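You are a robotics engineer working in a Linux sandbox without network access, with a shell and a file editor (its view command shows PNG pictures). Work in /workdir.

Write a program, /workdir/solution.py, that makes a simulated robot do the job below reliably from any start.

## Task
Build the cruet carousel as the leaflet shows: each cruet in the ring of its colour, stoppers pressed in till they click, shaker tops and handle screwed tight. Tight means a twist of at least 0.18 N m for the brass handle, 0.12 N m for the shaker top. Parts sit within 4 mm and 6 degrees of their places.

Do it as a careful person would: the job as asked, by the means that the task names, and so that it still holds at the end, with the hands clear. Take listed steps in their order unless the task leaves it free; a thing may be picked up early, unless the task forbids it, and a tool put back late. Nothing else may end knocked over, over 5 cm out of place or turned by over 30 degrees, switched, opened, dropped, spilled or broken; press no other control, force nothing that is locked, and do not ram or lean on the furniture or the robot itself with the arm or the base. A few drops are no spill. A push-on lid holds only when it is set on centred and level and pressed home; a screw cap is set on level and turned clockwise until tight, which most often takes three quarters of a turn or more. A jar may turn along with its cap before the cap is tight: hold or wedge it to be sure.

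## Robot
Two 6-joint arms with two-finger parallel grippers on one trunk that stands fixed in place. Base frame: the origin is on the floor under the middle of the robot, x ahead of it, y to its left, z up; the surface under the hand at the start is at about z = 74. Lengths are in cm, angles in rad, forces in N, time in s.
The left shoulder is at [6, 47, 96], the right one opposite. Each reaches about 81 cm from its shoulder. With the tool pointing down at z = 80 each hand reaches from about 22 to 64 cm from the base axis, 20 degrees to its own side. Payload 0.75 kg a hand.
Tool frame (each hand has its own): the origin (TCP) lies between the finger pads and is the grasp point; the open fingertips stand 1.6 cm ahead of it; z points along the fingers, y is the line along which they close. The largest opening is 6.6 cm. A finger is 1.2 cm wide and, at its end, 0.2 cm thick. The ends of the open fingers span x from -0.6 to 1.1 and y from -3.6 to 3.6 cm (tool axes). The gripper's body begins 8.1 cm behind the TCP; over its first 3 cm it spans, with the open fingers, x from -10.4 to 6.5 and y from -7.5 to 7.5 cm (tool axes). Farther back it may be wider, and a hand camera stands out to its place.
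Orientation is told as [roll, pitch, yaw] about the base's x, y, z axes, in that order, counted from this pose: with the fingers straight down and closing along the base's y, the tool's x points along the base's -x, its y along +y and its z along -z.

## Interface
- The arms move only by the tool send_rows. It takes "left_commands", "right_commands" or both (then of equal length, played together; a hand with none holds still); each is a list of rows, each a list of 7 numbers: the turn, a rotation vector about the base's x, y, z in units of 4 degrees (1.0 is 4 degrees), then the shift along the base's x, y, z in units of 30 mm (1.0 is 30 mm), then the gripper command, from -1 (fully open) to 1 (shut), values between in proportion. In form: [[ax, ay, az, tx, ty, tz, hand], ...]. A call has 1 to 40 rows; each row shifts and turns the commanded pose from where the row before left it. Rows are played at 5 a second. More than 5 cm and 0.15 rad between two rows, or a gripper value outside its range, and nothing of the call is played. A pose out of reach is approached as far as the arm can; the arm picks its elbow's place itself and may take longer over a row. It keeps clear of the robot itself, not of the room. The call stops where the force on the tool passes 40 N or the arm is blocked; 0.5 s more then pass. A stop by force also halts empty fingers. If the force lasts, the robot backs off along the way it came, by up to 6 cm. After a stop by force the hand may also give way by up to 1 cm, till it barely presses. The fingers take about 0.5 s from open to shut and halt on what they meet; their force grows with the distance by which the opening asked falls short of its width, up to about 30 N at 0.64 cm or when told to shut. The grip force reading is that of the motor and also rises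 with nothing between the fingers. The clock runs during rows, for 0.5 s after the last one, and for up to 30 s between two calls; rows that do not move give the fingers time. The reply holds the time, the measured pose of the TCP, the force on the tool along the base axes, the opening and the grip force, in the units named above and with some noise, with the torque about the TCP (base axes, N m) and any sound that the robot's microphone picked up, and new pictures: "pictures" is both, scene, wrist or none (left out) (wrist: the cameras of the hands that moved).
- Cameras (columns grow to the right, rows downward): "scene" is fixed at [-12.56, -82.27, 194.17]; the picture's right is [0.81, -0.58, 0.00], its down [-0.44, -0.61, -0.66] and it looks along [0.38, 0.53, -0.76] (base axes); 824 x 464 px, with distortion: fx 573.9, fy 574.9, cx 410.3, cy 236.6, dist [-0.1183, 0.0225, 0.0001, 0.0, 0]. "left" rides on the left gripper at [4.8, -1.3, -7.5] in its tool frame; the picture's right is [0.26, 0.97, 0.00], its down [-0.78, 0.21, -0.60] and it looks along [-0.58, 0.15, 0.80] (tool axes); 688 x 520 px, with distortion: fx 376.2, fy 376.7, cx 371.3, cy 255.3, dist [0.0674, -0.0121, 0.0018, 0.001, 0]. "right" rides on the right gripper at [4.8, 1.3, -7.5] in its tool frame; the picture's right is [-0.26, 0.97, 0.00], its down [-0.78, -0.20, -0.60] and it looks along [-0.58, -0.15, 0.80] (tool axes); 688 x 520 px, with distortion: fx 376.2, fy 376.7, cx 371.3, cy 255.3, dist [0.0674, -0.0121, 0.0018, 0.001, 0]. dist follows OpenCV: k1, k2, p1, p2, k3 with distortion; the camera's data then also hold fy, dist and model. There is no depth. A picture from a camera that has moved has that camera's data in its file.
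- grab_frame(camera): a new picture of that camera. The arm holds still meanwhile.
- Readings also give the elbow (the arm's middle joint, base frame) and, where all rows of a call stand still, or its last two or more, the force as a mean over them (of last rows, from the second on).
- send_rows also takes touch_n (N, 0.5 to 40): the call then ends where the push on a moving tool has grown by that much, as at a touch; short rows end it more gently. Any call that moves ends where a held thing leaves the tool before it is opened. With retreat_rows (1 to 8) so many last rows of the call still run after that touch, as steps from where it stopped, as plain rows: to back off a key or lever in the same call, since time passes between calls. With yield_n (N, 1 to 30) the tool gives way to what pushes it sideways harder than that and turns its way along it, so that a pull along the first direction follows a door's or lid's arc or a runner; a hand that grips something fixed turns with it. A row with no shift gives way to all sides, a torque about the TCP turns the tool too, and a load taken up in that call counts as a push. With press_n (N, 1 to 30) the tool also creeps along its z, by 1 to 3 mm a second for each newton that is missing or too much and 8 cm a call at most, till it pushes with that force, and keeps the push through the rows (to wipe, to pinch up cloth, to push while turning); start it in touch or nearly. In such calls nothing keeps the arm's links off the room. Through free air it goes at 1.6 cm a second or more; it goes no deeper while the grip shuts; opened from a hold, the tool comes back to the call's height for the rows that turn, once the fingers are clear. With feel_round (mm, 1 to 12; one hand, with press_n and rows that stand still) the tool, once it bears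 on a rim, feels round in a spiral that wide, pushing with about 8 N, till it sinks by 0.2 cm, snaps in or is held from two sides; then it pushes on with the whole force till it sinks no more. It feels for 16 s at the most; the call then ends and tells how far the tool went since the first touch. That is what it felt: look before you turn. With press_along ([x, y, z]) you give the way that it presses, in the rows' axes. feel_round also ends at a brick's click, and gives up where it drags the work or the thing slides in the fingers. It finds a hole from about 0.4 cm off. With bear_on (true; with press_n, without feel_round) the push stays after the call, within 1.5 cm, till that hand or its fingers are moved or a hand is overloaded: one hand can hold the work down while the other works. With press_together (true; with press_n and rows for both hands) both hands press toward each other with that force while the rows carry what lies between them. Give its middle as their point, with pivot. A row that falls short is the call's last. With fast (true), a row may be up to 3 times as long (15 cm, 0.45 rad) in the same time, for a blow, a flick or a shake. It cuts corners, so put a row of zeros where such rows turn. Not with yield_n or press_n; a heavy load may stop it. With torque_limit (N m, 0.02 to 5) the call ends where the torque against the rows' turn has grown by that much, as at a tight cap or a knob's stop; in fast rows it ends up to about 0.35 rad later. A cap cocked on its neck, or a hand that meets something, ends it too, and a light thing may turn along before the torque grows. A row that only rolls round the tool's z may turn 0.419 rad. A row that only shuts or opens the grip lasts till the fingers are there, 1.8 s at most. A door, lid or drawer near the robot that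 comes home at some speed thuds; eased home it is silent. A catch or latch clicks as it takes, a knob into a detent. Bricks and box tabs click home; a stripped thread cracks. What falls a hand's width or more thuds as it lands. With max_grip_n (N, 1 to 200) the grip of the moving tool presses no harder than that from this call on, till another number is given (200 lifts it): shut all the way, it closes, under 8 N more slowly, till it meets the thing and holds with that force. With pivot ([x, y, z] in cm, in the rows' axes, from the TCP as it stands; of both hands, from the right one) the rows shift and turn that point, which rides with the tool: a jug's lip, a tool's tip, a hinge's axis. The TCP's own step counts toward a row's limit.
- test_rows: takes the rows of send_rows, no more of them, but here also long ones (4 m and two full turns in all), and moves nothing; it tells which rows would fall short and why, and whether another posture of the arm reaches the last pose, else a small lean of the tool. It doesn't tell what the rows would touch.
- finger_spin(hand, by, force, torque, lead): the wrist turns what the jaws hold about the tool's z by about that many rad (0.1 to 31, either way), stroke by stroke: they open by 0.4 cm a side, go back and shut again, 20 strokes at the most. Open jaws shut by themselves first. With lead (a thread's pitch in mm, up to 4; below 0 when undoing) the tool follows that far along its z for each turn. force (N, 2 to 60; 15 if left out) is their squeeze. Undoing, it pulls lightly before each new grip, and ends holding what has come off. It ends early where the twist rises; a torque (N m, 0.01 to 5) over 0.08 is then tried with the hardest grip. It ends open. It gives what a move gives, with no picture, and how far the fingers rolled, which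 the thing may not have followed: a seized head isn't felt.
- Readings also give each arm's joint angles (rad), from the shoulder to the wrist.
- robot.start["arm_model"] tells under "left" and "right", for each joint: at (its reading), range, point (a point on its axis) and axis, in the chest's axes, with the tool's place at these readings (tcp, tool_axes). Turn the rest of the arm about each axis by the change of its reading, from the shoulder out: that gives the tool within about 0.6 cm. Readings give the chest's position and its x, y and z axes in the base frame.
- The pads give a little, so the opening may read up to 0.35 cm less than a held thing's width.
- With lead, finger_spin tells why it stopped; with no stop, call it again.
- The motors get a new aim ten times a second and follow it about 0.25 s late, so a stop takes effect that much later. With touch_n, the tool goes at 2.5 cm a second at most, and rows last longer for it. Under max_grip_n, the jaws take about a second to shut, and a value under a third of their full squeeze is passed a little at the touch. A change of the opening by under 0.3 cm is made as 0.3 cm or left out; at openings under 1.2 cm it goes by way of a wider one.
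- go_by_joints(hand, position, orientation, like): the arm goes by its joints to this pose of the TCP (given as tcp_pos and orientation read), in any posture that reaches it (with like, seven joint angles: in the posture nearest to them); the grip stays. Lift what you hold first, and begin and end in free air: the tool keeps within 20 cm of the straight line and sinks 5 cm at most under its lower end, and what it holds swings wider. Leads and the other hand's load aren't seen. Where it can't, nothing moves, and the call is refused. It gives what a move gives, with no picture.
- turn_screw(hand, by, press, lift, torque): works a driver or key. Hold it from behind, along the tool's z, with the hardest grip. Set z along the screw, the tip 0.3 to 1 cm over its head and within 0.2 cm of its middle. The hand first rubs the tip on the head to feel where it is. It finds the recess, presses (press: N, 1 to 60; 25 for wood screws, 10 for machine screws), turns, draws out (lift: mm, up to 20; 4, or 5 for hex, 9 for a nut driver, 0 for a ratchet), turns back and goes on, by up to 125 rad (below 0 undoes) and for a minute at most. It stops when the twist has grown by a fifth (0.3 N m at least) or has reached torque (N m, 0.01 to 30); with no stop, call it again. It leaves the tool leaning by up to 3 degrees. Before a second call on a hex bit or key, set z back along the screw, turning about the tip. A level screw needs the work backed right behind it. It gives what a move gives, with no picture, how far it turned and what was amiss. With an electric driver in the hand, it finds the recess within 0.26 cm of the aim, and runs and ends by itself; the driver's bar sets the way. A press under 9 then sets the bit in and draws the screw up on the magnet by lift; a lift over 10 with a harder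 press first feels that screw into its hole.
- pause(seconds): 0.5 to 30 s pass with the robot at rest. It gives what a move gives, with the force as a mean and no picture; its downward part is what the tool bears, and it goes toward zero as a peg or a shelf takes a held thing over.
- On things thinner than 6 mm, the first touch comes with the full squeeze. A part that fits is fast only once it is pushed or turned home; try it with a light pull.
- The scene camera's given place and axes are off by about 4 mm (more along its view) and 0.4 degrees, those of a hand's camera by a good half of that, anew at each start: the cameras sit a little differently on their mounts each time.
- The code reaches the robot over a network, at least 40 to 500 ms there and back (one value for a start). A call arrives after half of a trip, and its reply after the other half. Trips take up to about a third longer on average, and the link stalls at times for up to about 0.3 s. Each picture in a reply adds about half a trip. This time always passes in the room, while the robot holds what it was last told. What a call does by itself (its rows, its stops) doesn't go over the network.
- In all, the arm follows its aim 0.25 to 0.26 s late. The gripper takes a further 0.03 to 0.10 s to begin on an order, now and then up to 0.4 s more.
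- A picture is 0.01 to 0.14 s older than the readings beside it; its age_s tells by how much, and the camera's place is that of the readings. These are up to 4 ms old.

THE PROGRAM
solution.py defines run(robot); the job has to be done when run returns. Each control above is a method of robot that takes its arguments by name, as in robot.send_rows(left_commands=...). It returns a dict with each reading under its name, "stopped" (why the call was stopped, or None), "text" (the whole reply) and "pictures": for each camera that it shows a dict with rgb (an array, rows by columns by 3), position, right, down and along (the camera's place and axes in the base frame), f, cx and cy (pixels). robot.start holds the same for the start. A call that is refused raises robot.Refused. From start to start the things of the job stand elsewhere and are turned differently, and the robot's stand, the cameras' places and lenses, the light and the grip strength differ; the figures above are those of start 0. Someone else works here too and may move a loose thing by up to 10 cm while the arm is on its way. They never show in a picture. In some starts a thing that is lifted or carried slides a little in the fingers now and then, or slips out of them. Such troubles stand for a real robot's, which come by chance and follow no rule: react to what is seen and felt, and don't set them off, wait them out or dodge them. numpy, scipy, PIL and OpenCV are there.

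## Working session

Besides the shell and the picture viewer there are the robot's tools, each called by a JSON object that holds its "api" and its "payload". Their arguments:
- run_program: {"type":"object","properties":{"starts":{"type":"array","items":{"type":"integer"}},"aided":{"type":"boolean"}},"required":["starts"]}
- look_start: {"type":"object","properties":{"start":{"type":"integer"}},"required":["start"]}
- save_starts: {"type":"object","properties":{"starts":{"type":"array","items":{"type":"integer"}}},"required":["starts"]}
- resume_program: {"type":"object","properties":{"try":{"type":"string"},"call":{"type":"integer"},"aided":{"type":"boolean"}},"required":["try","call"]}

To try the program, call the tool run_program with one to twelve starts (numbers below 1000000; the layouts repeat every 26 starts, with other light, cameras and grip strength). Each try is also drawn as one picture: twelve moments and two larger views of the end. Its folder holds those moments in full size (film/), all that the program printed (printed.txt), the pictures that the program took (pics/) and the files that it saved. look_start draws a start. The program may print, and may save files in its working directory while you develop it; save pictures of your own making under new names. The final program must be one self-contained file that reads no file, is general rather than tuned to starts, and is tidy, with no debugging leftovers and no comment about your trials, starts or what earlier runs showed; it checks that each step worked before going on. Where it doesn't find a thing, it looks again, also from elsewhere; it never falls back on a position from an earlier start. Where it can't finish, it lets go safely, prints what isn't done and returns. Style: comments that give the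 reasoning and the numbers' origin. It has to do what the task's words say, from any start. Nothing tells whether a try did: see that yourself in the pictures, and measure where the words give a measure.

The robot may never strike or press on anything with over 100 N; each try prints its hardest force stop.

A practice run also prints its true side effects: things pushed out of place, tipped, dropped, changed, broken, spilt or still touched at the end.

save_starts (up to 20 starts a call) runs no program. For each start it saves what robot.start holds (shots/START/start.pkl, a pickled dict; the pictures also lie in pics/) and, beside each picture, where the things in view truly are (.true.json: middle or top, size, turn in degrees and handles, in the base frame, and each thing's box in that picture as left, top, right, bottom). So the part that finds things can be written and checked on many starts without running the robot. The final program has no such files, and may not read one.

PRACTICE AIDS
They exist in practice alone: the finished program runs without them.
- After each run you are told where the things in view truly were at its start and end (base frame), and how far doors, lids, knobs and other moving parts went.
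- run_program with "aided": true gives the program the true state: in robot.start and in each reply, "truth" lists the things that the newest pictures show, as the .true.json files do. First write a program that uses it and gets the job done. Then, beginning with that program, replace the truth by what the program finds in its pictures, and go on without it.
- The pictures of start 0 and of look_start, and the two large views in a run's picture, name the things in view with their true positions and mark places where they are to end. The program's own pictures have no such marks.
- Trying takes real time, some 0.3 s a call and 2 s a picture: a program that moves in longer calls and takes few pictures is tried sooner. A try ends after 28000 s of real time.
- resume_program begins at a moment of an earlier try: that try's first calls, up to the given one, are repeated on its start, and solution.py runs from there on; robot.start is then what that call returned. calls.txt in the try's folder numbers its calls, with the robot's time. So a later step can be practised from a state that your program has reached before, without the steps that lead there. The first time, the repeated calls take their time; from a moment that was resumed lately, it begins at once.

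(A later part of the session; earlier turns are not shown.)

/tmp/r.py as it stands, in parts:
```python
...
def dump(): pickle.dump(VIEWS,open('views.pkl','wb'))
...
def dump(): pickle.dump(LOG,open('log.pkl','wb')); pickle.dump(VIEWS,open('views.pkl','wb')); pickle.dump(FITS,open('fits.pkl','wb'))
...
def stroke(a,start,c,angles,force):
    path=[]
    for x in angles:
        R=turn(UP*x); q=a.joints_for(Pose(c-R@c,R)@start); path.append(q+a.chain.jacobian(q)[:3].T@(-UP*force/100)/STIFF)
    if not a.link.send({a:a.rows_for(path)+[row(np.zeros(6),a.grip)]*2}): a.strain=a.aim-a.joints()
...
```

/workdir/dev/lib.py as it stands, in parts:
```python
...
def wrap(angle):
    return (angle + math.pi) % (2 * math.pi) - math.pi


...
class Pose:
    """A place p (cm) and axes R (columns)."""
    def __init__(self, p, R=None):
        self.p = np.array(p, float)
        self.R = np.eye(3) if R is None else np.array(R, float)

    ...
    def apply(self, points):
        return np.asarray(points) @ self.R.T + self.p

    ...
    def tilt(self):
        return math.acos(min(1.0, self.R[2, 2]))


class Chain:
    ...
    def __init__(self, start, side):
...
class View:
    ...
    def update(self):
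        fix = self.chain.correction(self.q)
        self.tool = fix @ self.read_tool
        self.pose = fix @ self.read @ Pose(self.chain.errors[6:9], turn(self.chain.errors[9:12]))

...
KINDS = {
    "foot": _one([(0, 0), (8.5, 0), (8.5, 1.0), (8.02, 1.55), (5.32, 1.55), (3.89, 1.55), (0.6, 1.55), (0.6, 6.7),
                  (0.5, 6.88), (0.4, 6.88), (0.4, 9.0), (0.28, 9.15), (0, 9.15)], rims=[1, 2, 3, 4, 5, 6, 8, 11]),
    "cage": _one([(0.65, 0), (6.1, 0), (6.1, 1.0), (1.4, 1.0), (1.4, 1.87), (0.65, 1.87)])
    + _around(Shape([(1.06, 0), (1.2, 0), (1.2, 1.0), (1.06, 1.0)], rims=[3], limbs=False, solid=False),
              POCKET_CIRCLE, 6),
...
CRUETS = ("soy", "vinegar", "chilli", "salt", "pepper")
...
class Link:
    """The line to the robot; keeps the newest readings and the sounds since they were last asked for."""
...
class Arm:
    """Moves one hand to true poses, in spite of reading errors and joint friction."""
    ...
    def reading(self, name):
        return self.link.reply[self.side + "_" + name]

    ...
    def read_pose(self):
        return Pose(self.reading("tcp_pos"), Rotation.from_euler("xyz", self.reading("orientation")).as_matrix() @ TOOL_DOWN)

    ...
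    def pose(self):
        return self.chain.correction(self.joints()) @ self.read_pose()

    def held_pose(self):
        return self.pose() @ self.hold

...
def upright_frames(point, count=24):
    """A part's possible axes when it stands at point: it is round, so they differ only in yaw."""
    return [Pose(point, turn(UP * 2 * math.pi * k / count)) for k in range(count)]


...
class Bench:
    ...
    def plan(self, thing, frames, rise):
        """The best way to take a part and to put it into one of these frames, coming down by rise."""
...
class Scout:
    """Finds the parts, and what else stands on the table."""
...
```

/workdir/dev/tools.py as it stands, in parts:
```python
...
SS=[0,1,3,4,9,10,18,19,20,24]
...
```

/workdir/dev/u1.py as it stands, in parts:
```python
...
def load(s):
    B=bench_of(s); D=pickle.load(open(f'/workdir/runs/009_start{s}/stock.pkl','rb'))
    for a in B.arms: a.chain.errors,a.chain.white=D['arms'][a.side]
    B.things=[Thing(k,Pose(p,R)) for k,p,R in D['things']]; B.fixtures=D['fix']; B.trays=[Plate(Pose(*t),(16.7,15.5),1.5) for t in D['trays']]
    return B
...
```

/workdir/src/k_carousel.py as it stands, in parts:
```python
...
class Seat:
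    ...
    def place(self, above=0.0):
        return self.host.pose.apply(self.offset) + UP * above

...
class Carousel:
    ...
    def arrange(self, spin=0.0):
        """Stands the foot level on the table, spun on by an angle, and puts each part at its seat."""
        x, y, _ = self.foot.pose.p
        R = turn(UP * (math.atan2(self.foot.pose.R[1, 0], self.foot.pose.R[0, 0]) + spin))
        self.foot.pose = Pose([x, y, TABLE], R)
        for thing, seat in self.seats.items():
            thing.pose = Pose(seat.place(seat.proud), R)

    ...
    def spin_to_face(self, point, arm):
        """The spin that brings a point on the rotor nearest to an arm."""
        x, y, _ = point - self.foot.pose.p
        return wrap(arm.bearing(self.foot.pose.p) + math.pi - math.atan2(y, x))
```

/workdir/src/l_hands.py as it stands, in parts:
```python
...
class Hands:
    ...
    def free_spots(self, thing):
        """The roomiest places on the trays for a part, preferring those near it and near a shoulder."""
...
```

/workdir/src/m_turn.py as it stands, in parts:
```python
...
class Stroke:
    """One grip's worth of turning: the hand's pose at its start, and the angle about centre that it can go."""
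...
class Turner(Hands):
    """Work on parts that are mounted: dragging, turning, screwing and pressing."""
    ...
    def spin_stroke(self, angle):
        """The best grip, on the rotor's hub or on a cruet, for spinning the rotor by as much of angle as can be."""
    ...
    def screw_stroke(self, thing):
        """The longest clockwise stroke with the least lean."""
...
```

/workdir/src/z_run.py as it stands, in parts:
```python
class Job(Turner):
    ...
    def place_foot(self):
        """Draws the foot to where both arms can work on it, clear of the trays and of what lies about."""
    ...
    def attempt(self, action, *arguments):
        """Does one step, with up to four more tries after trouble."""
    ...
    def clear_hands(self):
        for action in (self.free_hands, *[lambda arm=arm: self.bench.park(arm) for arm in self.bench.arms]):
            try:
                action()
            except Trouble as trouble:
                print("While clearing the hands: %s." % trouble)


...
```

```bash
cd /workdir; cat > dev/wrap.py <<'EOF'


# ---------------------------------------------------------------- development wrapper
import pickle as _pk, time as _tm, os as _os, glob as _gl, sys as _sy, traceback as _tb, resource as _rs
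np.set_printoptions(precision=2, suppress=True, linewidth=220)
class _D: n = 0; link = None; depth = 0; pending = None; f = None; job = None; last = ''
def _log(*a):
    if _D.f is None: _D.f = open('log.txt', 'w')
    print('%4d %6.1f %s' % (_D.n, _D.link.reply['t'] if _D.link else 0, ' ' * _D.depth) + ' '.join(str(x) for x in a), file=_D.f, flush=True)
def _sh(x):
    if isinstance(x, Arm): return x.side[0].upper()
    if isinstance(x, Thing): return '%s%s' % (x.kind, x.pose.p) + ('' if x.pose.tilt() < .03 else '/%.0fdeg' % math.degrees(x.pose.tilt()))
    if isinstance(x, Pose): return '%s/%.2f' % (x.p, math.acos(np.clip(-x.R[2, 2], -1, 1)))
    if isinstance(x, Seat): return 'seat%s' % x.place()
    if isinstance(x, Plan): return 'plan(%.2f %s %s)' % (x.merit, x.arm and x.arm.side[0], x.grip and '%.2f' % math.acos(np.clip(-x.grip.R[2, 2], -1, 1)))
    if isinstance(x, Stroke): return 'stroke(%.2f %s %s %.2f %s)' % (x.merit, x.arm and x.arm.side[0], x.thing and x.thing.kind, x.angle, x.start and _sh(x.start))
    if isinstance(x, (float, np.floating)): return '%.2f' % x
    if isinstance(x, np.ndarray): return str(x) if x.ndim == 1 else '.'
    if isinstance(x, (list, tuple)): return '[%s]' % ' '.join(map(_sh, x)) if len(x) < 4 else '[%d]' % len(x)
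    if isinstance(x, (View, Chart)): return 'v'
    return str(x)
def _trace(cls, names, after=None):
    for name in names.split():
        if not hasattr(cls, name): continue
        def make(fn, name):
            def wrapped(self, *a, **k):
                _log('>' + name, *map(_sh, ((self,) if isinstance(self, Arm) else ()) + a)); _D.depth += 1; c = _tm.process_time()
                try: r = fn(self, *a, **k)
                finally: _D.depth -= 1
                c = _tm.process_time() - c
                if r is not None or c > 5: _log('<' + name, _sh(r), 'cpu %.0f' % c if c > 2 else '')
                return r
            return wrapped
        setattr(cls, name, make(getattr(cls, name), name))
def _after(cls, names, fn):
    for name in names.split():
        def make(old, name):
            def wrapped(self, *a, **k):
                r = old(self, *a, **k); s = fn(self, r, *a, **k)
                if s: _log('.' + name, s)
                return r
            return wrapped
        if hasattr(cls, name): setattr(cls, name, make(getattr(cls, name), name))
def _miss(arm, goal):
    pt = arm.hold.p if arm.held else np.zeros(3)
    return '%s miss %s F %s' % (_sh(arm), np.round(10 * (arm.pose().apply(pt) - goal.apply(pt)), 1), np.array(arm.reading('wrist_force')))
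_after(Arm, 'approach push', lambda s, r, g, *a, **k: _miss(s, g) + ' z %.2f' % g.p[2])
_after(Arm, 'bear', lambda s, r, p, f, **k: _miss(s, p[-1]) + ' n %d f %.0f w %.2f tw %.3f' % (len(p), np.linalg.norm(f), s.opening, np.dot(s.reading('ft_torque'), s.read_pose().R[:, 2]) / s.read_pose().R[2, 2]))
_after(Arm, 'shut', lambda s, r, *a: 'w %.2f grip %.1f' % (s.opening, s.reading('finger_force')))
_after(Hands, 'look', lambda s, r, arm, *a: 'hold %s tilt %.1f w %.2f' % (arm.hold.p, math.degrees(arm.held_pose().tilt()), arm.opening))
_after(Hands, 'measure', lambda s, r, v, t, seat: '%s %s off %s tilt %.1f' % (t.kind, r, np.round(10 * (t.pose.p - seat.place()), 1), math.degrees(t.pose.tilt())))
_after(Scout, 'take_stock', lambda s, r: ' '.join(_sh(t) for t in s.bench.things) + ' missing %s' % s.missing)
_after(Bench, 'watch', lambda s, r, *a: s.observer and _sh(s.observer) + _sh(s.observer.pose()) or 'none')
_after(Carousel, 'read_rings', lambda s, r, *a: str(s.rings))
_trace(Scout, 'take_stock spot miss')
_trace(Bench, 'park')
_trace(Hands, 'pick let_go insert mount put_down put_back stand_up')
_trace(Turner, 'take_hold drag spin_stroke bring_round screw_stroke screw press')
_trace(Job, 'place_foot fit_one free_hands inspect')
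_look0, _fit0, _call0 = Arm.look, fit, Link.call
def _look(self):
    v = _look0(self); v.n, v.side = _D.n, self.side
    with open('views.pkl', 'ab') as f:
        _pk.dump(dict(n=v.n, side=v.side, q=v.q, tool=(v.read_tool.p, v.read_tool.R), opening=v.opening, read=(v.read.p, v.read.R), focal=v.focal, centre=v.centre, dist=v.dist), f)
    return v
Arm.look = _look
def fit(loose, views, others=(), *a, **k):
    before = [g[0].pose.p.copy() for g, _ in loose]
    r = _fit0(loose, views, others, *a, **k)
    if len(views) <= 4:
        _log('  fit', ' '.join('%s %.2f' % (t.kind[:4], x) for t, x in r.items()), *[np.round(10 * (g[0].pose.p - b), 1) for (g, _), b in zip(loose, before)])
        _D.pending = dict(views=[(v.n, v.side, [(p.p, p.R) for p, _ in v.other_hands]) for v in views], arms={x.side: (x.chain.errors.copy(), x.chain.white) for x in _D.job.bench.arms},
                          things=[(t.kind, t.pose.p.copy(), t.pose.R.copy(), t in r) for t in dict.fromkeys([*r, *others])])
    return r
def _call(self, name, **k):
    _D.link = self
    if _D.pending:
        with open('fits.pkl', 'ab') as f: _pk.dump(_D.pending, f)
        _D.pending = None
    _D.n += 1
    r = _call0(self, name, **k)
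    odd = [l for l in r['text'].splitlines() if l.startswith('heard')] + ([r['stopped']] if r['stopped'] else [])
    if odd: _log('!!', *odd)
    with open('calls.pkl', 'ab') as f: _pk.dump((_D.n, name, k, {a: b for a, b in r.items() if a != 'pictures'}), f)
    return r
Link.call = _call
def print(*a, _p=print, **k):
    if 'file' not in k: _log('PRINT', *a); a = ('[%d]' % _D.n,) + a
    _p(*a, **k)
class _P(_pk.Pickler):
    def persistent_id(self, o):
        if isinstance(o, type) and globals().get(o.__name__) is o: return ('class', o.__name__)
        if o is _D.link.robot: return ('robot', 0)
        for k, v in KINDS.items():
            if o is v: return ('kind', k)
class _U(_pk.Unpickler):
    def persistent_load(self, i):
        return globals()[i[1]] if i[0] == 'class' else _D.robot if i[0] == 'robot' else KINDS[i[1]]
def run(robot):
    _D.robot = robot
    first = 0
    if robot.start['t'] > 0:
        key = np.r_[robot.start['left_tcp_pos'], robot.start['right_tcp_pos'], robot.start['t'] / 10]
        def far(f): return np.linalg.norm(np.array(_os.path.basename(f)[:-4].split('_')[3:], float) - key)
        f = min(sorted(_gl.glob('/workdir/runs/*/st/s_*.pkl'), reverse=True), key=far)
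        first, _D.n, job = _U(open(f, 'rb')).load(); job.bench.link.reply.update(robot.start)
        print('resumed', f[14:34], 'gap %.2f' % far(f))
    else:
        job = Job(robot)
    _D.job, _D.link = job, job.bench.link
    _os.makedirs('st', exist_ok=True)
    steps = job.steps()
    stop = int(open('/workdir/dev/stop').read()) if _os.path.exists('/workdir/dev/stop') else 99
    k = first
    try:
        for k in range(first, min(len(steps), stop)):
            R = _D.link.reply; R.pop('pictures', None)
            key = np.r_[R['left_tcp_pos'], R['right_tcp_pos'], R['t'] / 10]
            with open('st/s_%d_%d_%s.pkl' % (k, _D.n, '_'.join('%.2f' % x for x in key)), 'wb') as f: _P(f).dump((k, _D.n, job))
            _log('== STEP', k, steps[k][0], 'cpu %.0f' % _tm.process_time(), 'MB', _rs.getrusage(0).ru_maxrss // 1024)
            job.attempt(*steps[k][1:])
        print('done to step', k)
    except Trouble as trouble:
        print('Stopped at', k, steps[k][0], ':', trouble)
    except Exception:
        _log(_tb.format_exc()); print('CRASH at', k, _tb.format_exc()[-500:])
    finally:
        job.clear_hands()
        _log('== END cpu %.0f' % _tm.process_time(), 'MB', _rs.getrusage(0).ru_maxrss // 1024)
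EOF
cat > dev/dev.sh <<'EOF'
#!/bin/bash
# dev.sh [stopstep]: builds solution.py with the development wrapper
cd /workdir; cat src/[a-z]_*.py > dev/lib.py; cat dev/lib.py dev/wrap.py > solution.py; echo ${1:-99} > dev/stop; python -m py_compile solution.py && python -m pyflakes dev/lib.py 2>/dev/null
EOF
chmod +x dev/dev.sh; dev/dev.sh; cat > dev/u5.py <<'EOF'
from u1 import *
for s in SS:
    B=load(s); J=Job.__new__(Job); Turner.__init__(J,B,Scout(B),None)
    out=[]
    def drag(place):
        foot=J.carousel.foot; p=B.plan(foot,upright_frames(place),6.0)
        out.append('drag %s->%s %.2f %s'%(foot.pose.p[:2],place[:2],p.merit,p.arm and p.arm.side[0])); foot.pose.p=place.copy()
    J.drag=drag; t0=time.process_time()
    J.place_foot(); C=J.carousel
    if not out: out.append('foot %s'%C.foot.pose.p[:2])
    def mount(thing,seat,plan):
        out.append('%s %.1f%s%.2f'%(thing.kind[:3],plan.merit,plan.arm.side[0],math.acos(np.clip(-plan.grip.R[2,2],-1,1)))); C.add(thing,seat)
    def br(seat,arm):
        for _ in range(5):
            a=C.spin_to_face(seat.place(),arm); st=J.spin_stroke(a) if abs(a)>.35 else Stroke()
            if abs(st.angle)<.25: return
            out.append('(spin %.1f/%.1f %s %s)'%(st.angle,a,st.arm.side[0],st.thing.kind[:3])); C.arrange(st.angle)
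    def su(thing):
        spots=J.free_spots(thing); p=B.plan(thing,[f for sp in spots for f in upright_frames(sp)],3.0)
        out.append('(stand %s %.1f)'%(thing.kind,p.merit)); thing.pose=Pose(spots[0])
    J.mount=mount; J.bring_round=br; J.stand_up=su
    def screw(t): st=J.screw_stroke(t); out.append('[screw %.1f %.1f %s]'%(st.merit,st.angle,st.arm and st.arm.side[0]))
    J.screw=screw; J.press=lambda t:None
    def rr(): C.rings=list(CRUETS)
    J.read_rings=rr; J.inspect=lambda:None
    for st in J.steps()[2:]:
        try: st[1](*st[2:])
        except (Trouble,ValueError,IndexError) as e: out.append('!!%s: %s'%(st[0],e))
    print(s,'%.0fs'%(time.process_time()-t0),' '.join(out),flush=True)
EOF
cd dev; timeout 570 python u5.py
```

```text
0 10s drag [ 45.57 -11.47]->[32.76 -9.  ] 2.44 r cag 2.5r0.00 bal 1.9l0.15 bal 1.9l0.00 bal 1.6l0.30 (spin -1.7/-1.7 r cag) bal 2.0l0.00 bal 1.9l0.15 (spin -2.1/-2.1 r cag) bal 2.0l0.00 pla 2.0l0.30 col 1.8l0.30 han 1.9l0.30 [screw 3.2 -5.6 r] sal 2.5r0.00 pep 2.5r0.00 chi 2.4r0.00 soy 2.3r0.00 vin 2.3r0.00 lid 2.5r0.00 sto 2.5r0.00 sto 2.4r0.00 top 2.4r0.00 [screw 3.2 -5.6 r] top 2.4r0.00 [screw 3.2 -5.6 r]
1 12s drag [37.22 -3.09]->[32.  -0.5] 2.37 r cag 2.4r0.00 bal 2.1l0.00 bal 2.1l0.00 bal 2.0l0.00 bal 2.1l0.00 bal 2.0l0.00 !!ball: max() iterable argument is empty pla 2.4l0.00 col 2.2l0.00 han 2.3l0.00 [screw 3.2 -5.6 r] sal 2.5r0.00 pep 2.5r0.00 chi 2.3r0.00 soy 2.2r0.00 (spin 2.9/2.9 r chi) vin 2.5r0.00 lid 2.5r0.00 sto 2.5r0.00 sto 2.3r0.00 (spin -2.5/-2.5 r chi) top 2.4r0.00 [screw 3.2 -5.6 r] top 2.3r0.00 [screw 3.2 -5.6 r]
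3 9s drag [50.99  6.67]->[42.76  4.5 ] 2.09 l cag 1.9r0.45 bal 2.2l0.00 bal 2.2l0.00 bal 2.1l0.00 bal 2.1l0.00 (spin 2.8/2.8 l cag) bal 2.2l0.00 bal 2.1l0.00 pla 2.3l0.15 col 2.2l0.00 han 2.0l0.30 [screw 3.2 -5.6 l] pep 2.1r0.15 sal 2.1r0.30 chi 1.7r0.45 (spin 2.8/2.8 l pla) vin 1.6r0.60 !!cruet: max() iterable argument is empty lid 2.0r0.30 sto 2.2r0.00 (stand stopper 2.0) !!stopper: max() iterable argument is empty (spin 2.5/2.5 l pep) top 2.1r0.00 [screw 3.2 -5.6 r] (spin 1.3/1.3 l sal) top 2.1r0.00 [screw 3.2 -5.6 r]
4 10s drag [49.36 -8.14]->[41.06 -4.  ] 2.17 r cag 2.2r0.15 bal 2.0l0.00 bal 1.9l0.15 bal 1.8l0.15 bal 1.8l0.30 (spin 2.4/2.4 r cag) bal 2.1l0.00 bal 1.9l0.15 pla 2.0l0.45 col 1.4l0.45 han 1.9l0.30 [screw 3.2 -5.6 r] pep 2.4r0.00 sal 2.4r0.00 chi 2.1r0.15 soy 1.7r0.45 (spin 2.8/2.8 r chi) vin 2.0r0.30 lid 2.3r0.00 sto 2.5r0.00 sto 2.3r0.00 (spin 2.5/2.5 r soy) top 2.3r0.00 [screw 3.2 -5.6 r] top 2.2r0.00 [screw 3.2 -5.6 r]
9 8s drag [57.21 -5.26]->[47.76 -4.5 ] 1.82 r cag 2.0r0.30 bal 1.8l0.30 bal 1.7l0.30 bal 1.4l0.45 (spin 1.7/1.7 r cag) bal 1.8l0.30 bal 1.7l0.30 (spin 2.1/2.1 r cag) bal 1.7l0.30 pla 1.7l0.60 col 1.4l0.45 han 1.5l0.60 [screw 1.5 -2.2 r] sal 2.4r0.00 pep 2.2r0.15 chi 2.0r0.45 soy 0.6r0.60 (spin 2.5/2.7 r chi) vin 1.8r0.45 lid 2.2r0.00 sto 2.4r0.00 sto 2.1r0.15 (spin -2.3/-2.3 r chi) top 2.0r0.00 [screw 3.2 -5.6 r] top 2.0r0.15 [screw 2.8 -2.9 r]
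10 9s drag [50.44  7.56]->[38.8  4.5] 2.15 l cag 2.0r0.30 bal 2.2l0.00 bal 2.2l0.00 bal 2.1l0.00 bal 2.2l0.00 bal 2.1l0.00 bal 2.0l0.00 pla 2.4l0.00 col 0.6l0.00 han 2.3l0.00 [screw 3.2 -5.6 l] sal 2.3r0.15 pep 2.2r0.15 chi 1.9r0.45 (spin 2.9/2.9 l pla) vin 1.9r0.30 !!cruet: max() iterable argument is empty lid 2.1r0.15 sto 2.3r0.00 (stand stopper -71.4) !!stopper: max() iterable argument is empty (spin 2.5/2.5 l sal) top 2.2r0.00 [screw 3.2 -5.6 r] top 2.0r0.15 [screw 3.2 -5.6 l]
18 10s drag [43.41  9.11]->[33.16  5.  ] 2.42 l cag 2.1r0.15 bal 2.2l0.00 bal 2.2l0.00 bal 2.3l0.00 bal 2.2l0.00 bal 2.2l0.00 bal 2.1l0.00 pla 2.5l0.00 col 2.1l0.15 han 2.5l0.00 [screw 3.2 -5.6 l] sal 2.4r0.00 pep 2.3r0.00 chi 1.9r0.30 soy 1.6r0.30 (spin 3.0/3.0 l pep) vin 2.1r0.15 lid 2.2r0.00 sto 2.4r0.00 (stand stopper -86.4) sto 2.2r0.15 (spin -2.5/-2.5 l pep) top 2.3r0.00 [screw 3.2 -5.6 r] top 2.1r0.00 [screw 3.1 -5.6 l]
19 9s drag [58.64 -4.67]->[41.92 -0.5 ] 1.55 r cag 2.1r0.15 bal 2.1l0.00 bal 2.0l0.00 bal 2.0l0.00 (spin -2.1/-2.1 l cag) bal 2.1l0.00 bal 2.0l0.15 (spin -2.1/-2.1 l cag) bal 2.1l0.00 pla 2.1l0.30 col 1.9l0.15 han 2.0l0.45 [screw 1.8 -2.2 r] sal 2.3r0.00 pep 2.3r0.00 chi 2.0r0.30 soy 1.3r0.60 (spin 2.7/2.8 r chi) vin 1.9r0.30 lid 2.3r0.00 sto 2.4r0.00 sto 2.2r0.15 (spin -2.4/-2.4 r chi) top 2.3r0.00 [screw 3.2 -5.6 r] top 2.1r0.00 [screw 3.1 -5.6 r]
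20 10s drag [ 53.36 -12.85]->[38.36 -9.5 ] 2.22 r cag 2.5r0.00 bal 1.9l0.15 bal 1.7l0.30 bal 1.6l0.30 (spin 2.1/2.1 r cag) bal 1.9l0.15 bal 1.7l0.30 (spin 2.1/2.1 r cag) bal 1.9l0.15 pla 1.8l0.45 col 1.6l0.45 han 1.7l0.45 [screw 3.2 -5.6 r] sal 2.5r0.00 pep 2.4r0.00 chi 2.4r0.00 vin 2.2r0.00 soy 2.0r0.30 lid 2.5r0.00 sto 2.3r0.00 (stand stopper -69.8) sto 2.3r0.00 top 2.3r0.00 [screw 3.2 -5.6 r] top 2.3r0.00 [screw 3.2 -5.6 r]
24 10s drag [38.67  1.79]->[33.36 -0.5 ] 2.27 l cag 2.4r0.00 bal 2.2l0.00 bal 2.2l0.00 bal 2.1l0.00 bal 2.1l0.00 bal 1.9l0.15 bal 1.9l0.15 pla 2.3l0.00 col 2.1l0.00 han 2.3l0.00 [screw 3.2 -5.6 r] sal 2.5r0.00 pep 2.4r0.00 chi 2.2r0.00 soy 1.9r0.30 (spin 2.9/2.9 r chi) vin 2.4r0.00 lid 2.4r0.00 sto 2.4r0.00 sto 2.4r0.00 (spin -2.5/-2.5 r chi) top 2.2r0.00 [screw 3.2 -5.6 r] top 2.3r0.00 [screw 3.2 -5.6 r]
```

{"api": "run_program", "payload": {"starts": [0,1,3,9,19,24], "aided": true}}

```text
start 0: the program ran to its end; ended at 1526 s after 751 calls; force stops 0; side effects: none; picture: runs/025_start0/film.png
truly, at the start (base frame, cm): carousel foot middle [45.5, -11.8, 78.6], turned 74.0 degrees; ball cage middle [53.6, -49.0, 75.4], turned -90.0 degrees; steel ball middle [31.0, 28.3, 75.5], turned -91.0 degrees; steel ball middle [30.9, 23.7, 75.5], turned -91.0 degrees; steel ball middle [30.8, 19.1, 75.5], turned -91.0 degrees; steel ball middle [34.8, 26.9, 75.5], turned -64.0 degrees; steel ball middle [30.7, 9.9, 75.5], turned -91.0 degrees; steel ball middle [30.6, 5.3, 75.5], turned -91.0 degrees; bamboo platter middle [47.7, 12.8, 76.1], turned -91.0 degrees; brass collar middle [41.7, 27.2, 74.9], turned -39.0 degrees; soy bottle middle [56.0, -31.3, 78.3], turned -126.0 degrees; vinegar bottle middle [57.3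, -37.7, 78.3], turned -90.0 degrees; chilli pot middle [49.3, -30.3, 76.9], turned -90.0 degrees; chilli pot lid middle [33.0, -30.2, 75.9], turned -89.0 degrees; salt shaker middle [49.3, -37.7, 77.5], turned -90.0 degrees; pepper shaker middle [41.0, -30.3, 77.5], turned -90.0 degrees
truly, at the end (base frame, cm): bamboo platter middle [29.7, -7.8, 79.2], turned -106.0 degrees; brass collar middle [29.7, -7.9, 81.3], turned -72.0 degrees; soy bottle middle [36.3, -9.7, 82.4], turned -113.0 degrees; vinegar bottle middle [33.5, -2.1, 82.4], turned -90.0 degrees; chilli pot middle [25.4, -2.4, 81.0], turned -75.0 degrees; chilli pot lid middle [25.3, -2.3, 84.1], turned -45.0 degrees; salt shaker middle [23.3, -10.2, 81.6], turned -104.0 degrees; pepper shaker middle [29.9, -14.6, 81.6], turned -66.0 degrees; brass handle middle [29.7, -7.9, 84.9], turned 73.0 degrees; bottle stopper middle [31.9, -38.3, 75.7], turned -108.0 degrees; bottle stopper middle [36.0, -35.5, 75.7], turned -89.0 degrees; shaker top middle [38.5, -50.6, 75.3], turned -27.0 degrees; shaker top middle [41.6, -39.0, 75.3], turned 162.0 degrees; cruet tray middle [44.8, -41.5, 74.6], turned -90.0 degrees; bearing tray middle [44.3, 16.6, 74.6], turned -91.0 degrees
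[413] Trying again, since the pepper slipped out of the hand.
[551] Trying again, since the lid is not in its seat.
[600] Trying again, since a lid can't be found.
[648] Trying again, since a lid can't be found.
[696] Trying again, since a lid can't be found.
[744] Stopped at 19 chilli lid : a lid can't be found

start 1: the program ran to its end; ended at 2985 s after 1367 calls; force stops 0; side effects: none; picture: runs/025_start1/film.png
truly, at the start (base frame, cm): carousel foot middle [36.4, -3.1, 78.6], turned 101.0 degrees; ball cage middle [48.6, -39.0, 75.4], turned -90.0 degrees; steel ball middle [33.0, 38.5, 75.5], turned 161.0 degrees; steel ball middle [28.9, 33.7, 75.5], turned -120.0 degrees; steel ball middle [26.3, 28.8, 75.5], turned -90.0 degrees; steel ball middle [26.3, 24.2, 75.5], turned -90.0 degrees; steel ball middle [26.3, 19.6, 75.5], turned -90.0 degrees; steel ball middle [26.3, 15.0, 75.5], turned -90.0 degrees; bamboo platter middle [43.3, 22.7, 76.1], turned -90.0 degrees; brass collar middle [39.4, 38.8, 74.9], turned -94.0 degrees; soy bottle middle [51.9, -27.0, 78.3], turned 170.0 degrees; vinegar bottle middle [37.8, -43.1, 78.3], turned 108.0 degrees; chilli pot middle [44.3, -20.3, 76.9], turned -90.0 degrees; chilli pot lid middle [38.9, -28.9, 75.9], turned -105.0 degrees; salt shaker middle [45.1, -28.9, 77.5], turned 72.0 degrees; pepper shaker middle [37.8, -18.7, 77.5], turned 8.0 degrees
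truly, at the end (base frame, cm): carousel foot middle [28.3, 1.3, 78.6], turned 104.0 degrees; bamboo platter middle [28.3, 1.2, 79.2], turned 52.0 degrees; brass collar middle [28.3, 1.3, 81.3], turned -85.0 degrees; soy bottle middle [23.0, 5.4, 82.4], turned -35.0 degrees; vinegar bottle middle [22.7, -2.5, 82.4], turned 104.0 degrees; chilli pot middle [30.1, -5.3, 81.0], turned 126.0 degrees; chilli pot lid middle [30.1, -5.3, 84.1], turned -123.0 degrees; salt shaker middle [35.1, 1.1, 81.6], turned -146.0 degrees; pepper shaker middle [30.6, 7.6, 81.6], turned 93.0 degrees; brass handle middle [28.3, 1.3, 84.9], turned -61.0 degrees; bottle stopper middle [22.7, -2.5, 86.5], turned -77.0 degrees; bottle stopper middle [23.0, 5.4, 86.5], turned 25.0 degrees; shaker top middle [30.6, 7.6, 84.1], turned 115.0 degrees; shaker top middle [26.7, -40.9, 75.3], turned -113.0 degrees; cruet tray middle [39.8, -31.5, 74.6], turned -90.0 degrees; bearing tray middle [39.8, 26.5, 74.6], turned -90.0 degrees
[170] Trying again, since the ball is not in its seat.
[524] Trying again, since the vinegar is not where it was.
[685] Trying again, since the top has come off its thread.
[744] Trying again, since the top has come off its thread.
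[844] Trying again, since the top has come off its thread.
[1196] Trying again, since the top does not screw down.
[1358] Stopped at 25 screw the top tight : the top does not screw down

start 3: the program ran to its end; ended at 1607 s after 792 calls; force stops 0; side effects: none; picture: runs/025_start3/film.png
truly, at the start (base frame, cm): carousel foot middle [51.4, 6.6, 78.6], turned 9.0 degrees; ball cage middle [63.6, -29.0, 75.4], turned -90.0 degrees; steel ball middle [55.6, 48.7, 75.5], turned -129.0 degrees; steel ball middle [45.6, 35.2, 75.5], turned 106.0 degrees; steel ball middle [41.3, 38.8, 75.5], turned -90.0 degrees; steel ball middle [41.3, 34.2, 75.5], turned -90.0 degrees; steel ball middle [41.3, 29.6, 75.5], turned -90.0 degrees; steel ball middle [41.3, 25.0, 75.5], turned -90.0 degrees; bamboo platter middle [58.3, 32.7, 76.1], turned -90.0 degrees; brass collar middle [46.0, 47.3, 74.9], turned -124.0 degrees; soy bottle middle [67.3, -10.3, 78.3], turned -90.0 degrees; vinegar bottle middle [67.3, -17.7, 78.3], turned -90.0 degrees; chilli pot middle [59.3, -10.3, 76.9], turned -90.0 degrees; chilli pot lid middle [51.0, -17.7, 75.9], turned -90.0 degrees; salt shaker middle [59.3, -17.7, 77.5], turned -90.0 degrees; pepper shaker middle [44.1, -9.4, 77.5], turned -124.0 degrees
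truly, at the end (base frame, cm): bamboo platter middle [39.1, 3.4, 79.2], turned 8.0 degrees; brass collar middle [39.1, 3.4, 81.3], turned -168.0 degrees; soy bottle middle [38.1, 10.2, 82.4], turned 95.0 degrees; vinegar bottle middle [32.3, 4.6, 82.4], turned -45.0 degrees; chilli pot middle [35.9, -2.7, 81.0], turned -46.0 degrees; chilli pot lid middle [35.8, -2.7, 84.1], turned -58.0 degrees; salt shaker middle [44.0, -1.4, 81.6], turned 77.0 degrees; pepper shaker middle [45.3, 6.3, 81.6], turned 11.0 degrees; brass handle middle [39.2, 3.4, 84.9], turned 78.0 degrees; bottle stopper middle [35.4, -12.0, 75.1], turned 88.0 degrees; bottle stopper middle [32.3, 4.5, 86.7], turned 53.0 degrees; shaker top middle [42.4, -26.6, 75.3], turned -34.0 degrees; shaker top middle [45.2, -32.3, 75.3], turned -99.0 degrees; bearing tray middle [54.8, 36.5, 74.6], turned -90.0 degrees; cruet tray middle [54.8, -21.5, 74.6], turned -90.0 degrees
[449] Trying again, since the chilli is not where it was.
[596] Trying again, since the stopper is not in its seat.
[644] Trying again, since a stopper can't be found.
[691] Trying again, since a stopper can't be found.
[738] Trying again, since a stopper can't be found.
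[785] Stopped at 20 stopper : a stopper can't be found

start 9: the program ran to its end; ended at 1166 s after 627 calls; force stops 0; side effects: none; picture: runs/025_start9/film.png
truly, at the start (base frame, cm): carousel foot middle [57.4, -5.2, 78.6], turned -170.0 degrees; ball cage middle [68.6, -44.0, 75.4], turned -90.0 degrees; steel ball middle [46.3, 33.0, 75.5], turned -90.0 degrees; steel ball middle [50.3, 22.1, 75.5], turned -49.0 degrees; steel ball middle [46.3, 23.8, 75.5], turned -90.0 degrees; steel ball middle [46.3, 19.2, 75.5], turned -90.0 degrees; steel ball middle [46.3, 14.6, 75.5], turned -90.0 degrees; steel ball middle [46.3, 10.0, 75.5], turned -90.0 degrees; bamboo platter middle [63.3, 17.7, 76.1], turned -90.0 degrees; brass collar middle [61.2, 34.1, 74.9], turned 150.0 degrees; soy bottle middle [71.6, -27.2, 78.3], turned -2.0 degrees; vinegar bottle middle [72.3, -32.7, 78.3], turned -90.0 degrees; chilli pot middle [63.0, -23.4, 76.9], turned 42.0 degrees; chilli pot lid middle [53.2, -33.6, 75.9], turned 160.0 degrees; salt shaker middle [53.3, -48.4, 77.5], turned 32.0 degrees; pepper shaker middle [56.0, -25.3, 77.5], turned -90.0 degrees
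truly, at the end (base frame, cm): carousel foot middle [46.1, -3.0, 78.6], turned -169.0 degrees; bamboo platter middle [46.1, -3.0, 79.9], turned -105.0 degrees; brass collar middle [61.2, 34.1, 74.9], turned 150.0 degrees; soy bottle middle [71.6, -27.2, 78.3], turned -2.0 degrees; vinegar bottle middle [72.3, -32.7, 78.3], turned -90.0 degrees; chilli pot middle [63.0, -23.4, 76.9], turned 42.0 degrees; chilli pot lid middle [53.2, -33.6, 75.9], turned 160.0 degrees; salt shaker middle [53.3, -48.4, 77.5], turned 32.0 degrees; pepper shaker middle [56.0, -25.3, 77.5], turned -90.0 degrees; brass handle middle [56.3, 30.6, 77.6], turned 81.0 degrees; bottle stopper middle [50.4, -27.2, 75.7], turned 44.0 degrees; bottle stopper middle [45.6, -29.6, 75.7], turned -97.0 degrees; shaker top middle [53.2, -40.2, 75.3], turned 169.0 degrees; shaker top middle [45.1, -35.0, 75.3], turned 88.0 degrees; cruet tray middle [59.8, -36.5, 74.6], turned -90.0 degrees; bearing tray middle [59.8, 21.5, 74.6], turned -90.0 degrees
[72] Trying again, since the fingers missed the cage.
[80] Trying again, since the cage is not where it was.
[245] Trying again, since the carousel is not where it was.
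[296] Trying again, since the ball does not go in.
[320] Trying again, since the carousel is not where it was.
[348] Trying again, since the carousel is not where it was.
[427] Trying again, since the platter is not in its seat.
[476] Trying again, since a platter can't be found.
[524] Trying again, since a platter can't be found.
[572] Trying again, since a platter can't be found.
[620] Stopped at 9 platter : a platter can't be found

start 19: the program ran to its end; ended at 810 s after 416 calls; force stops 0; side effects: none; picture: runs/025_start19/film.png
truly, at the start (base frame, cm): carousel foot middle [59.0, -5.0, 78.6], turned -91.0 degrees; ball cage middle [58.9, -39.8, 75.4], turned 5.0 degrees; steel ball middle [41.3, 38.0, 75.5], turned -90.0 degrees; steel ball middle [45.4, 34.1, 75.5], turned -32.0 degrees; steel ball middle [41.3, 28.8, 75.5], turned -90.0 degrees; steel ball middle [41.3, 24.2, 75.5], turned -90.0 degrees; steel ball middle [41.3, 19.6, 75.5], turned -90.0 degrees; steel ball middle [41.3, 15.0, 75.5], turned -90.0 degrees; bamboo platter middle [58.3, 22.7, 76.1], turned -90.0 degrees; brass collar middle [52.6, 39.3, 74.9], turned 4.0 degrees; soy bottle middle [66.3, -20.3, 78.3], turned -89.0 degrees; vinegar bottle middle [66.5, -26.6, 78.3], turned 125.0 degrees; chilli pot middle [58.3, -20.5, 76.9], turned -89.0 degrees; chilli pot lid middle [50.2, -28.1, 75.9], turned -89.0 degrees; salt shaker middle [58.5, -27.9, 77.5], turned -89.0 degrees; pepper shaker middle [52.1, -20.5, 77.5], turned 97.0 degrees
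truly, at the end (base frame, cm): carousel foot middle [40.0, 0.1, 78.6], turned -70.0 degrees; bamboo platter middle [40.0, 0.0, 79.2], turned -120.0 degrees; brass collar middle [39.9, 0.0, 81.3], turned 35.0 degrees; soy bottle middle [66.3, -20.3, 78.3], turned -89.0 degrees; vinegar bottle middle [66.5, -26.6, 78.3], turned 125.0 degrees; chilli pot middle [58.3, -20.5, 76.9], turned -89.0 degrees; chilli pot lid middle [50.2, -28.1, 75.9], turned -89.0 degrees; salt shaker middle [58.5, -27.9, 77.5], turned -89.0 degrees; pepper shaker middle [52.1, -20.5, 77.5], turned 97.0 degrees; brass handle middle [40.0, 0.1, 85.1], turned -145.0 degrees; bottle stopper middle [38.3, -23.5, 75.7], turned -139.0 degrees; bottle stopper middle [43.5, -24.6, 75.7], turned -6.0 degrees; shaker top middle [41.8, -40.7, 75.3], turned -13.0 degrees; shaker top middle [47.2, -40.3, 75.3], turned 98.0 degrees; cruet tray middle [54.1, -31.8, 74.6], turned -89.0 degrees; bearing tray middle [54.8, 26.5, 74.6], turned -90.0 degrees
[298] Trying again, since the handle has come off its thread.
[324] Trying again, since the handle has come off its thread.
[358] Trying again, since the handle has come off its thread.
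[382] Trying again, since the handle has come off its thread.
[408] Stopped at 12 screw the handle tight : the handle has come off its thread

start 24: the program ran to its end; ended at 995 s after 563 calls; force stops 0; side effects: tt chilli is still touched; picture: runs/025_start24/film.png
truly, at the start (base frame, cm): carousel foot middle [38.5, 2.1, 78.6], turned 27.0 degrees; ball cage middle [53.6, -34.0, 75.4], turned -90.0 degrees; steel ball middle [46.4, 40.1, 75.5], turned 8.0 degrees; steel ball middle [38.2, 41.6, 75.5], turned 149.0 degrees; steel ball middle [31.3, 33.8, 75.5], turned -90.0 degrees; steel ball middle [35.1, 32.6, 75.5], turned -20.0 degrees; steel ball middle [31.3, 24.6, 75.5], turned -90.0 degrees; steel ball middle [31.3, 20.0, 75.5], turned -90.0 degrees; bamboo platter middle [48.3, 27.7, 76.1], turned -90.0 degrees; brass collar middle [44.1, 44.2, 74.9], turned -170.0 degrees; soy bottle middle [57.2, -16.3, 78.3], turned 20.0 degrees; vinegar bottle middle [55.9, -23.7, 78.3], turned -30.0 degrees; chilli pot middle [49.3, -15.3, 76.9], turned -90.0 degrees; chilli pot lid middle [41.0, -22.7, 75.9], turned -90.0 degrees; salt shaker middle [49.3, -22.7, 77.5], turned -90.0 degrees; pepper shaker middle [43.0, -13.6, 77.5], turned -102.0 degrees
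truly, at the end (base frame, cm): carousel foot middle [35.5, 0.4, 78.6], turned 25.0 degrees; bamboo platter middle [35.4, 0.3, 79.2], turned -1.0 degrees; brass collar middle [35.5, 0.4, 81.3], turned -149.0 degrees; soy bottle middle [35.5, 7.1, 82.4], turned -159.0 degrees; vinegar bottle middle [28.9, 2.5, 82.4], turned 1.0 degrees; chilli pot middle [32.5, -39.3, 95.0], turned -13.0 degrees; chilli pot lid middle [41.0, -22.7, 75.9], turned -90.0 degrees; salt shaker middle [39.4, -5.2, 81.6], turned 51.0 degrees; pepper shaker middle [41.9, 2.3, 81.6], turned 63.0 degrees; brass handle middle [35.5, 0.4, 84.8], turned 28.0 degrees; bottle stopper middle [36.1, -13.5, 75.7], turned 21.0 degrees; bottle stopper middle [39.7, -40.7, 75.7], turned -171.0 degrees; shaker top middle [38.0, -35.8, 75.3], turned -20.0 degrees; shaker top middle [30.7, -27.7, 75.3], turned 142.0 degrees; bearing tray middle [44.8, 31.5, 74.6], turned -90.0 degrees; cruet tray middle [44.8, -26.5, 74.6], turned -90.0 degrees
[484] Trying again, since the chilli slipped out of the hand.
[531] Trying again, since the chilli does not lie in the hand as it should.
[537] Trying again, since the chilli does not lie in the hand as it should.
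[543] Trying again, since the chilli does not lie in the hand as it should.
[549] Trying again, since the chilli does not lie in the hand as it should.
[555] Stopped at 18 cruet : the chilli does not lie in the hand as it should
[561] While clearing the hands: the chilli does not lie in the hand as it should.
```

View /workdir/runs/025_start1/film.png

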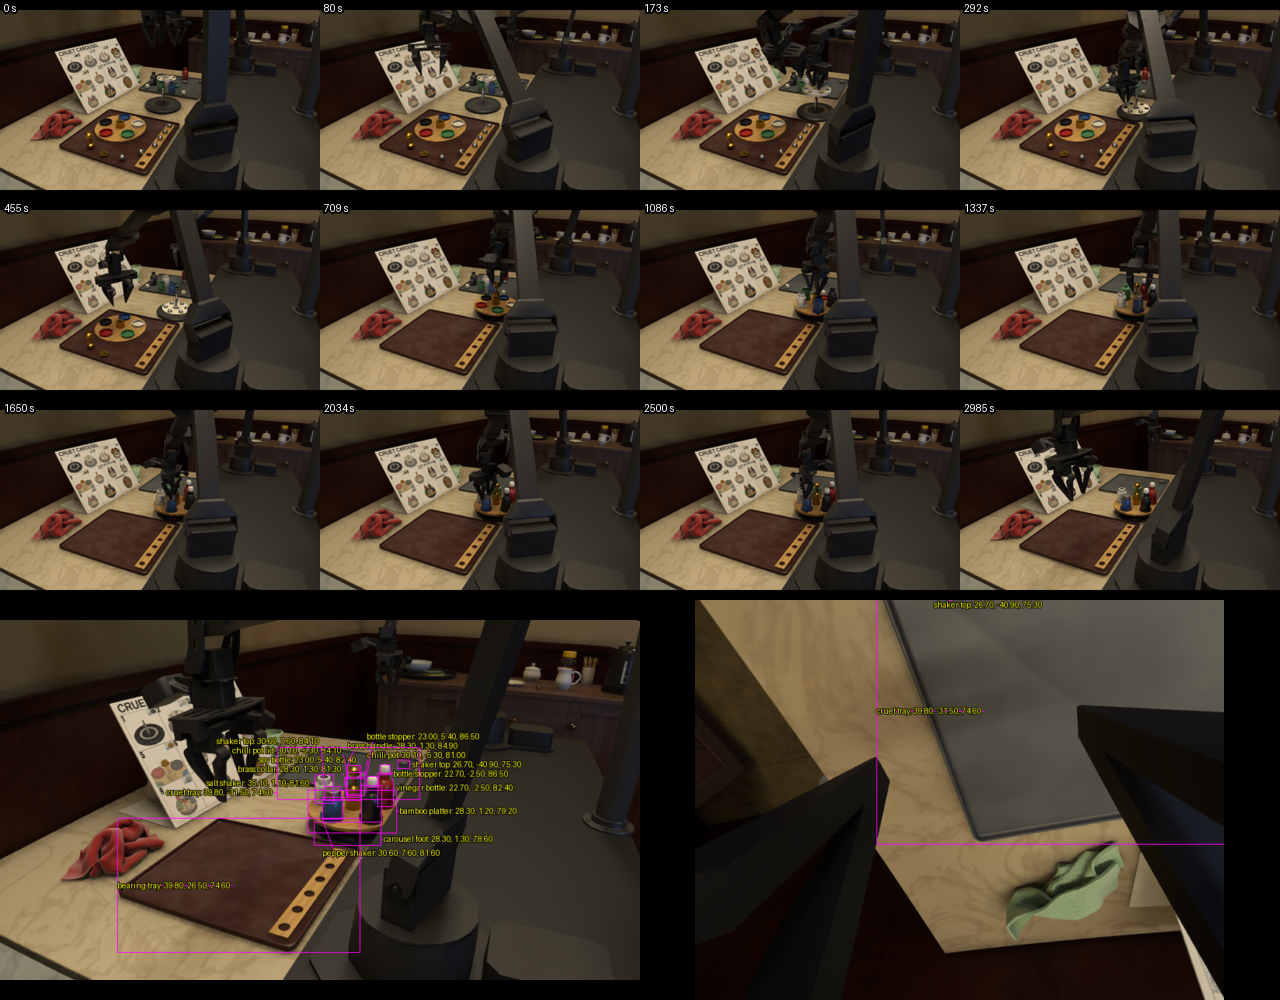

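```bash
cd /workdir; grep -E "== " runs/025_start1/log.txt | cut -c1-80; sed -n 1,75p runs/025_start1/log.txt | cut -c1-170
```

```text
   0    0.0 == STEP 0 find the parts cpu 0 MB 101
  52   99.8 == STEP 1 place the foot cpu 42 MB 281
  66  149.2 == STEP 2 cage cpu 42 MB 281
  89  190.5 == STEP 3 ball cpu 43 MB 281
 110  230.7 == STEP 4 ball cpu 45 MB 281
 130  265.8 == STEP 5 ball cpu 47 MB 281
 150  303.1 == STEP 6 ball cpu 48 MB 281
 187  378.2 == STEP 7 ball cpu 51 MB 281
 207  413.9 == STEP 8 ball cpu 52 MB 281
 228  450.5 == STEP 9 platter cpu 53 MB 281
 249  485.4 == STEP 10 collar cpu 54 MB 281
 270  520.9 == STEP 11 handle cpu 55 MB 281
 296  563.1 == STEP 12 screw the handle tight cpu 56 MB 281
 419  888.6 == STEP 13 read the rings' colours cpu 60 MB 281
 424  899.8 == STEP 14 cruet cpu 60 MB 281
 445  935.3 == STEP 15 cruet cpu 62 MB 281
 465  968.8 == STEP 16 cruet cpu 64 MB 281
 487 1007.6 == STEP 17 cruet cpu 65 MB 281
 509 1043.9 == STEP 18 cruet cpu 67 MB 281
 558 1131.8 == STEP 19 chilli lid cpu 72 MB 281
 579 1166.4 == STEP 20 stopper cpu 73 MB 281
 601 1203.4 == STEP 21 press the stopper in cpu 75 MB 281
 614 1229.4 == STEP 22 stopper cpu 76 MB 281
 634 1260.9 == STEP 23 press the stopper in cpu 78 MB 281
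 643 1274.0 == STEP 24 shaker top cpu 79 MB 281
 666 1321.6 == STEP 25 screw the top tight cpu 81 MB 281
1367 2984.5 == END cpu 105 MB 356
   0    0.0 == STEP 0 find the parts cpu 0 MB 101
   0    0.0 >take_stock
  52   99.8  >spot v chilli 1
  52   99.8  <spot [chilli[ 45.17 -20.33  74.5 ]] 
  52   99.8  >spot v salt 1
  52   99.8  <spot [salt[ 46.01 -28.93  74.5 ]] 
  52   99.8  >spot v pepper 1
  52   99.8  <spot [pepper[ 38.66 -18.73  74.5 ]] 
  52   99.8  >spot v soy 1
  52   99.8  <spot [soy[ 52.77 -27.02  74.5 ]] cpu 9
  52   99.8  >spot v vinegar 1
  52   99.8  <spot [vinegar[ 38.71 -43.14  74.5 ]] cpu 8
  52   99.8  >spot v handle 1
  52   99.8  <spot [handle[46.53 37.54 74.5 ]] 
  52   99.8  >spot v lid 1
  52   99.8  <spot [lid[ 39.82 -28.94  74.5 ]] 
  52   99.8  >spot v top 2
  52   99.8  <spot [top[ 37.09 -36.54  74.5 ] top[ 27.62 -40.95  74.5 ]] 
  52   99.8  >spot v collar 1
  52   99.8  <spot [collar[40.13 38.82 74.5 ]] 
  52   99.8  >spot v stopper 2
  52   99.8  <spot [stopper[ 53.47 -19.9   74.5 ] stopper[ 32.   -18.49  74.5 ]] 
  52   99.8  >spot v ball 6
  52   99.8  <spot [6] 
  52   99.8  .take_stock foot[37.21 -3.1  74.  ] cage[ 49.52 -39.04  74.5 ] platter[44.03 22.75 74.5 ] chilli[ 45.15 -20.35  74.5 ] salt[ 45.99 -28.96  74.5 ] pepper[ 38.
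  52   99.8 <take_stock None cpu 41
  52   99.8 == STEP 1 place the foot cpu 42 MB 281
  52   99.8 >place_foot
  52   99.8  >drag [32.  -0.5 74. ]
  52   99.8   >take_hold R foot[37.21 -3.1  74.  ] [[37.39 -2.8  77.6 ]/0.00 [32.17 -0.2  77.6 ]/0.00] 2.80
  53  127.9    .watch L[37.49 16.4  92.28]/0.55
  56  131.7      fit foot 0.52 [-0.7 -0.5  1. ]
  57  136.1    .push R miss [1.1 1.9 1.9] F [ 0.3 -0.2  2.2] z 77.90
  58  137.3    .push R miss [2.5 2.4 4.2] F [1.9 4.1 1.3] z 77.60
  59  138.6    .shut w 1.17 grip 33.2
  59  138.6   <take_hold [-0.07 -0.05  0.  ] 
  60  142.2   .bear R miss [-26.1  16.8   4.2] F [17.8  2.2 -1.2] n 10 f 10 w 1.29 tw 0.208
  61  143.6   >let_go R
  66  149.2     fit foot 0.18 [0.8 0.  0.1]
  66  149.2     fit foot 0.52 [-0.7 -0.6  1. ]
  66  149.2 == STEP 2 cage cpu 42 MB 281
  66  149.2 >fit_one cage
  66  149.2  >mount cage[ 49.52 -39.04  74.5 ] seat[29.22  1.05 75.65] plan(2.39 r 0.00)
  66  149.2   >pick cage[ 49.52 -39.04  74.5 ] plan(2.39 r 0.00)
  68  154.6      fit cage 0.77 [ 0.  -0.1  0. ]
  69  158.6    .push R miss [-0.   1.3  3.3] F [1.1 0.2 2.7] z 79.25
  70  160.1    .push R miss [-0.3 -0.3  2. ] F [ 1.3 -0.5  2.6] z 77.55
  71  161.2    .push R miss [-1.4 -1.1  0.1] F [-3.  -1.1  1.7] z 77.25
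  72  162.4    .shut w 2.64 grip 32.9
  73  163.6   >insert R seat[29.22  1.05 75.65] .
  74  165.3    .watch L[31.34 20.52 97.91]/0.56
  76  171.8    .approach R miss [0.7 0.6 2.9] F [0.9 1.4 2.1] z 86.99
  78  171.8      fit foot 0.61 [ 0.9  0.  -0.3]
  78  171.8      fit cage 0.35 foot 0.41 [ 0.1 -0.6  0.9] [-0.3 -0.5  0.3]
  78  171.8    .look hold [ 0.35 -0.05  2.86] tilt 0.7 w 2.64
  79  174.8    .approach R miss [-1.8 -0.7 -1.1] F [0.4 1.  1.5] z 86.35
  80  176.7    .approach R miss [-0.7  1.9 -1.2] F [1.1 1.5 1.6] z 86.35
  81  178.7    .approach R miss [-0.7  0.9  0. ] F [0.3 0.9 1.6] z 86.35
  82  179.9    .push R miss [-0.7  1.2  1.1] F [1.3 1.9 1.8] z 85.50
  83  182.1    .push R miss [-0.8 -0.4  0.9] F [0.9 0.9 1.4] z 83.20
  84  185.3    .push R miss [-1.4 -0.4  2.9] F [-3.5 -5.7  4.8] z 78.15
  84  185.3   >let_go R
  89  190.5     fit foot 0.45 [ 0.2  0.5 -0. ]
  89  190.5     fit cage 0.39 [-0.5 -0.5  0.5]
  89  190.5   .measure cage True off [-0.5 -0.5  1.5] tilt 0.9
  89  190.5 == STEP 3 ball cpu 43 MB 281
  89  190.5 >fit_one ball
  89  190.5  >mount ball[27.12 14.98 74.5 ] seat[26.11  4.37 75.55] plan(2.06 l 0.00)
  89  190.5   >pick ball[27.12 14.98 74.5 ] plan(2.06 l 0.00)
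  89  190.5    >park R
  92  201.9      fit ball 0.86 [-0.6  0.4  0. ]
  93  205.6    .push L miss [0.4 1.5 1.9] F [ 1.5 -0.9  2. ] z 78.80
  94  207.0    .push L miss [-0.2  1.4  2.1] F [-1.1  2.2  2.5] z 77.10
  95  208.2    .push L miss [ 0.2 -0.1  1.8] F [-0.1  0.   1.1] z 76.80
  96  209.8    .shut w 1.83 grip 19.5
```

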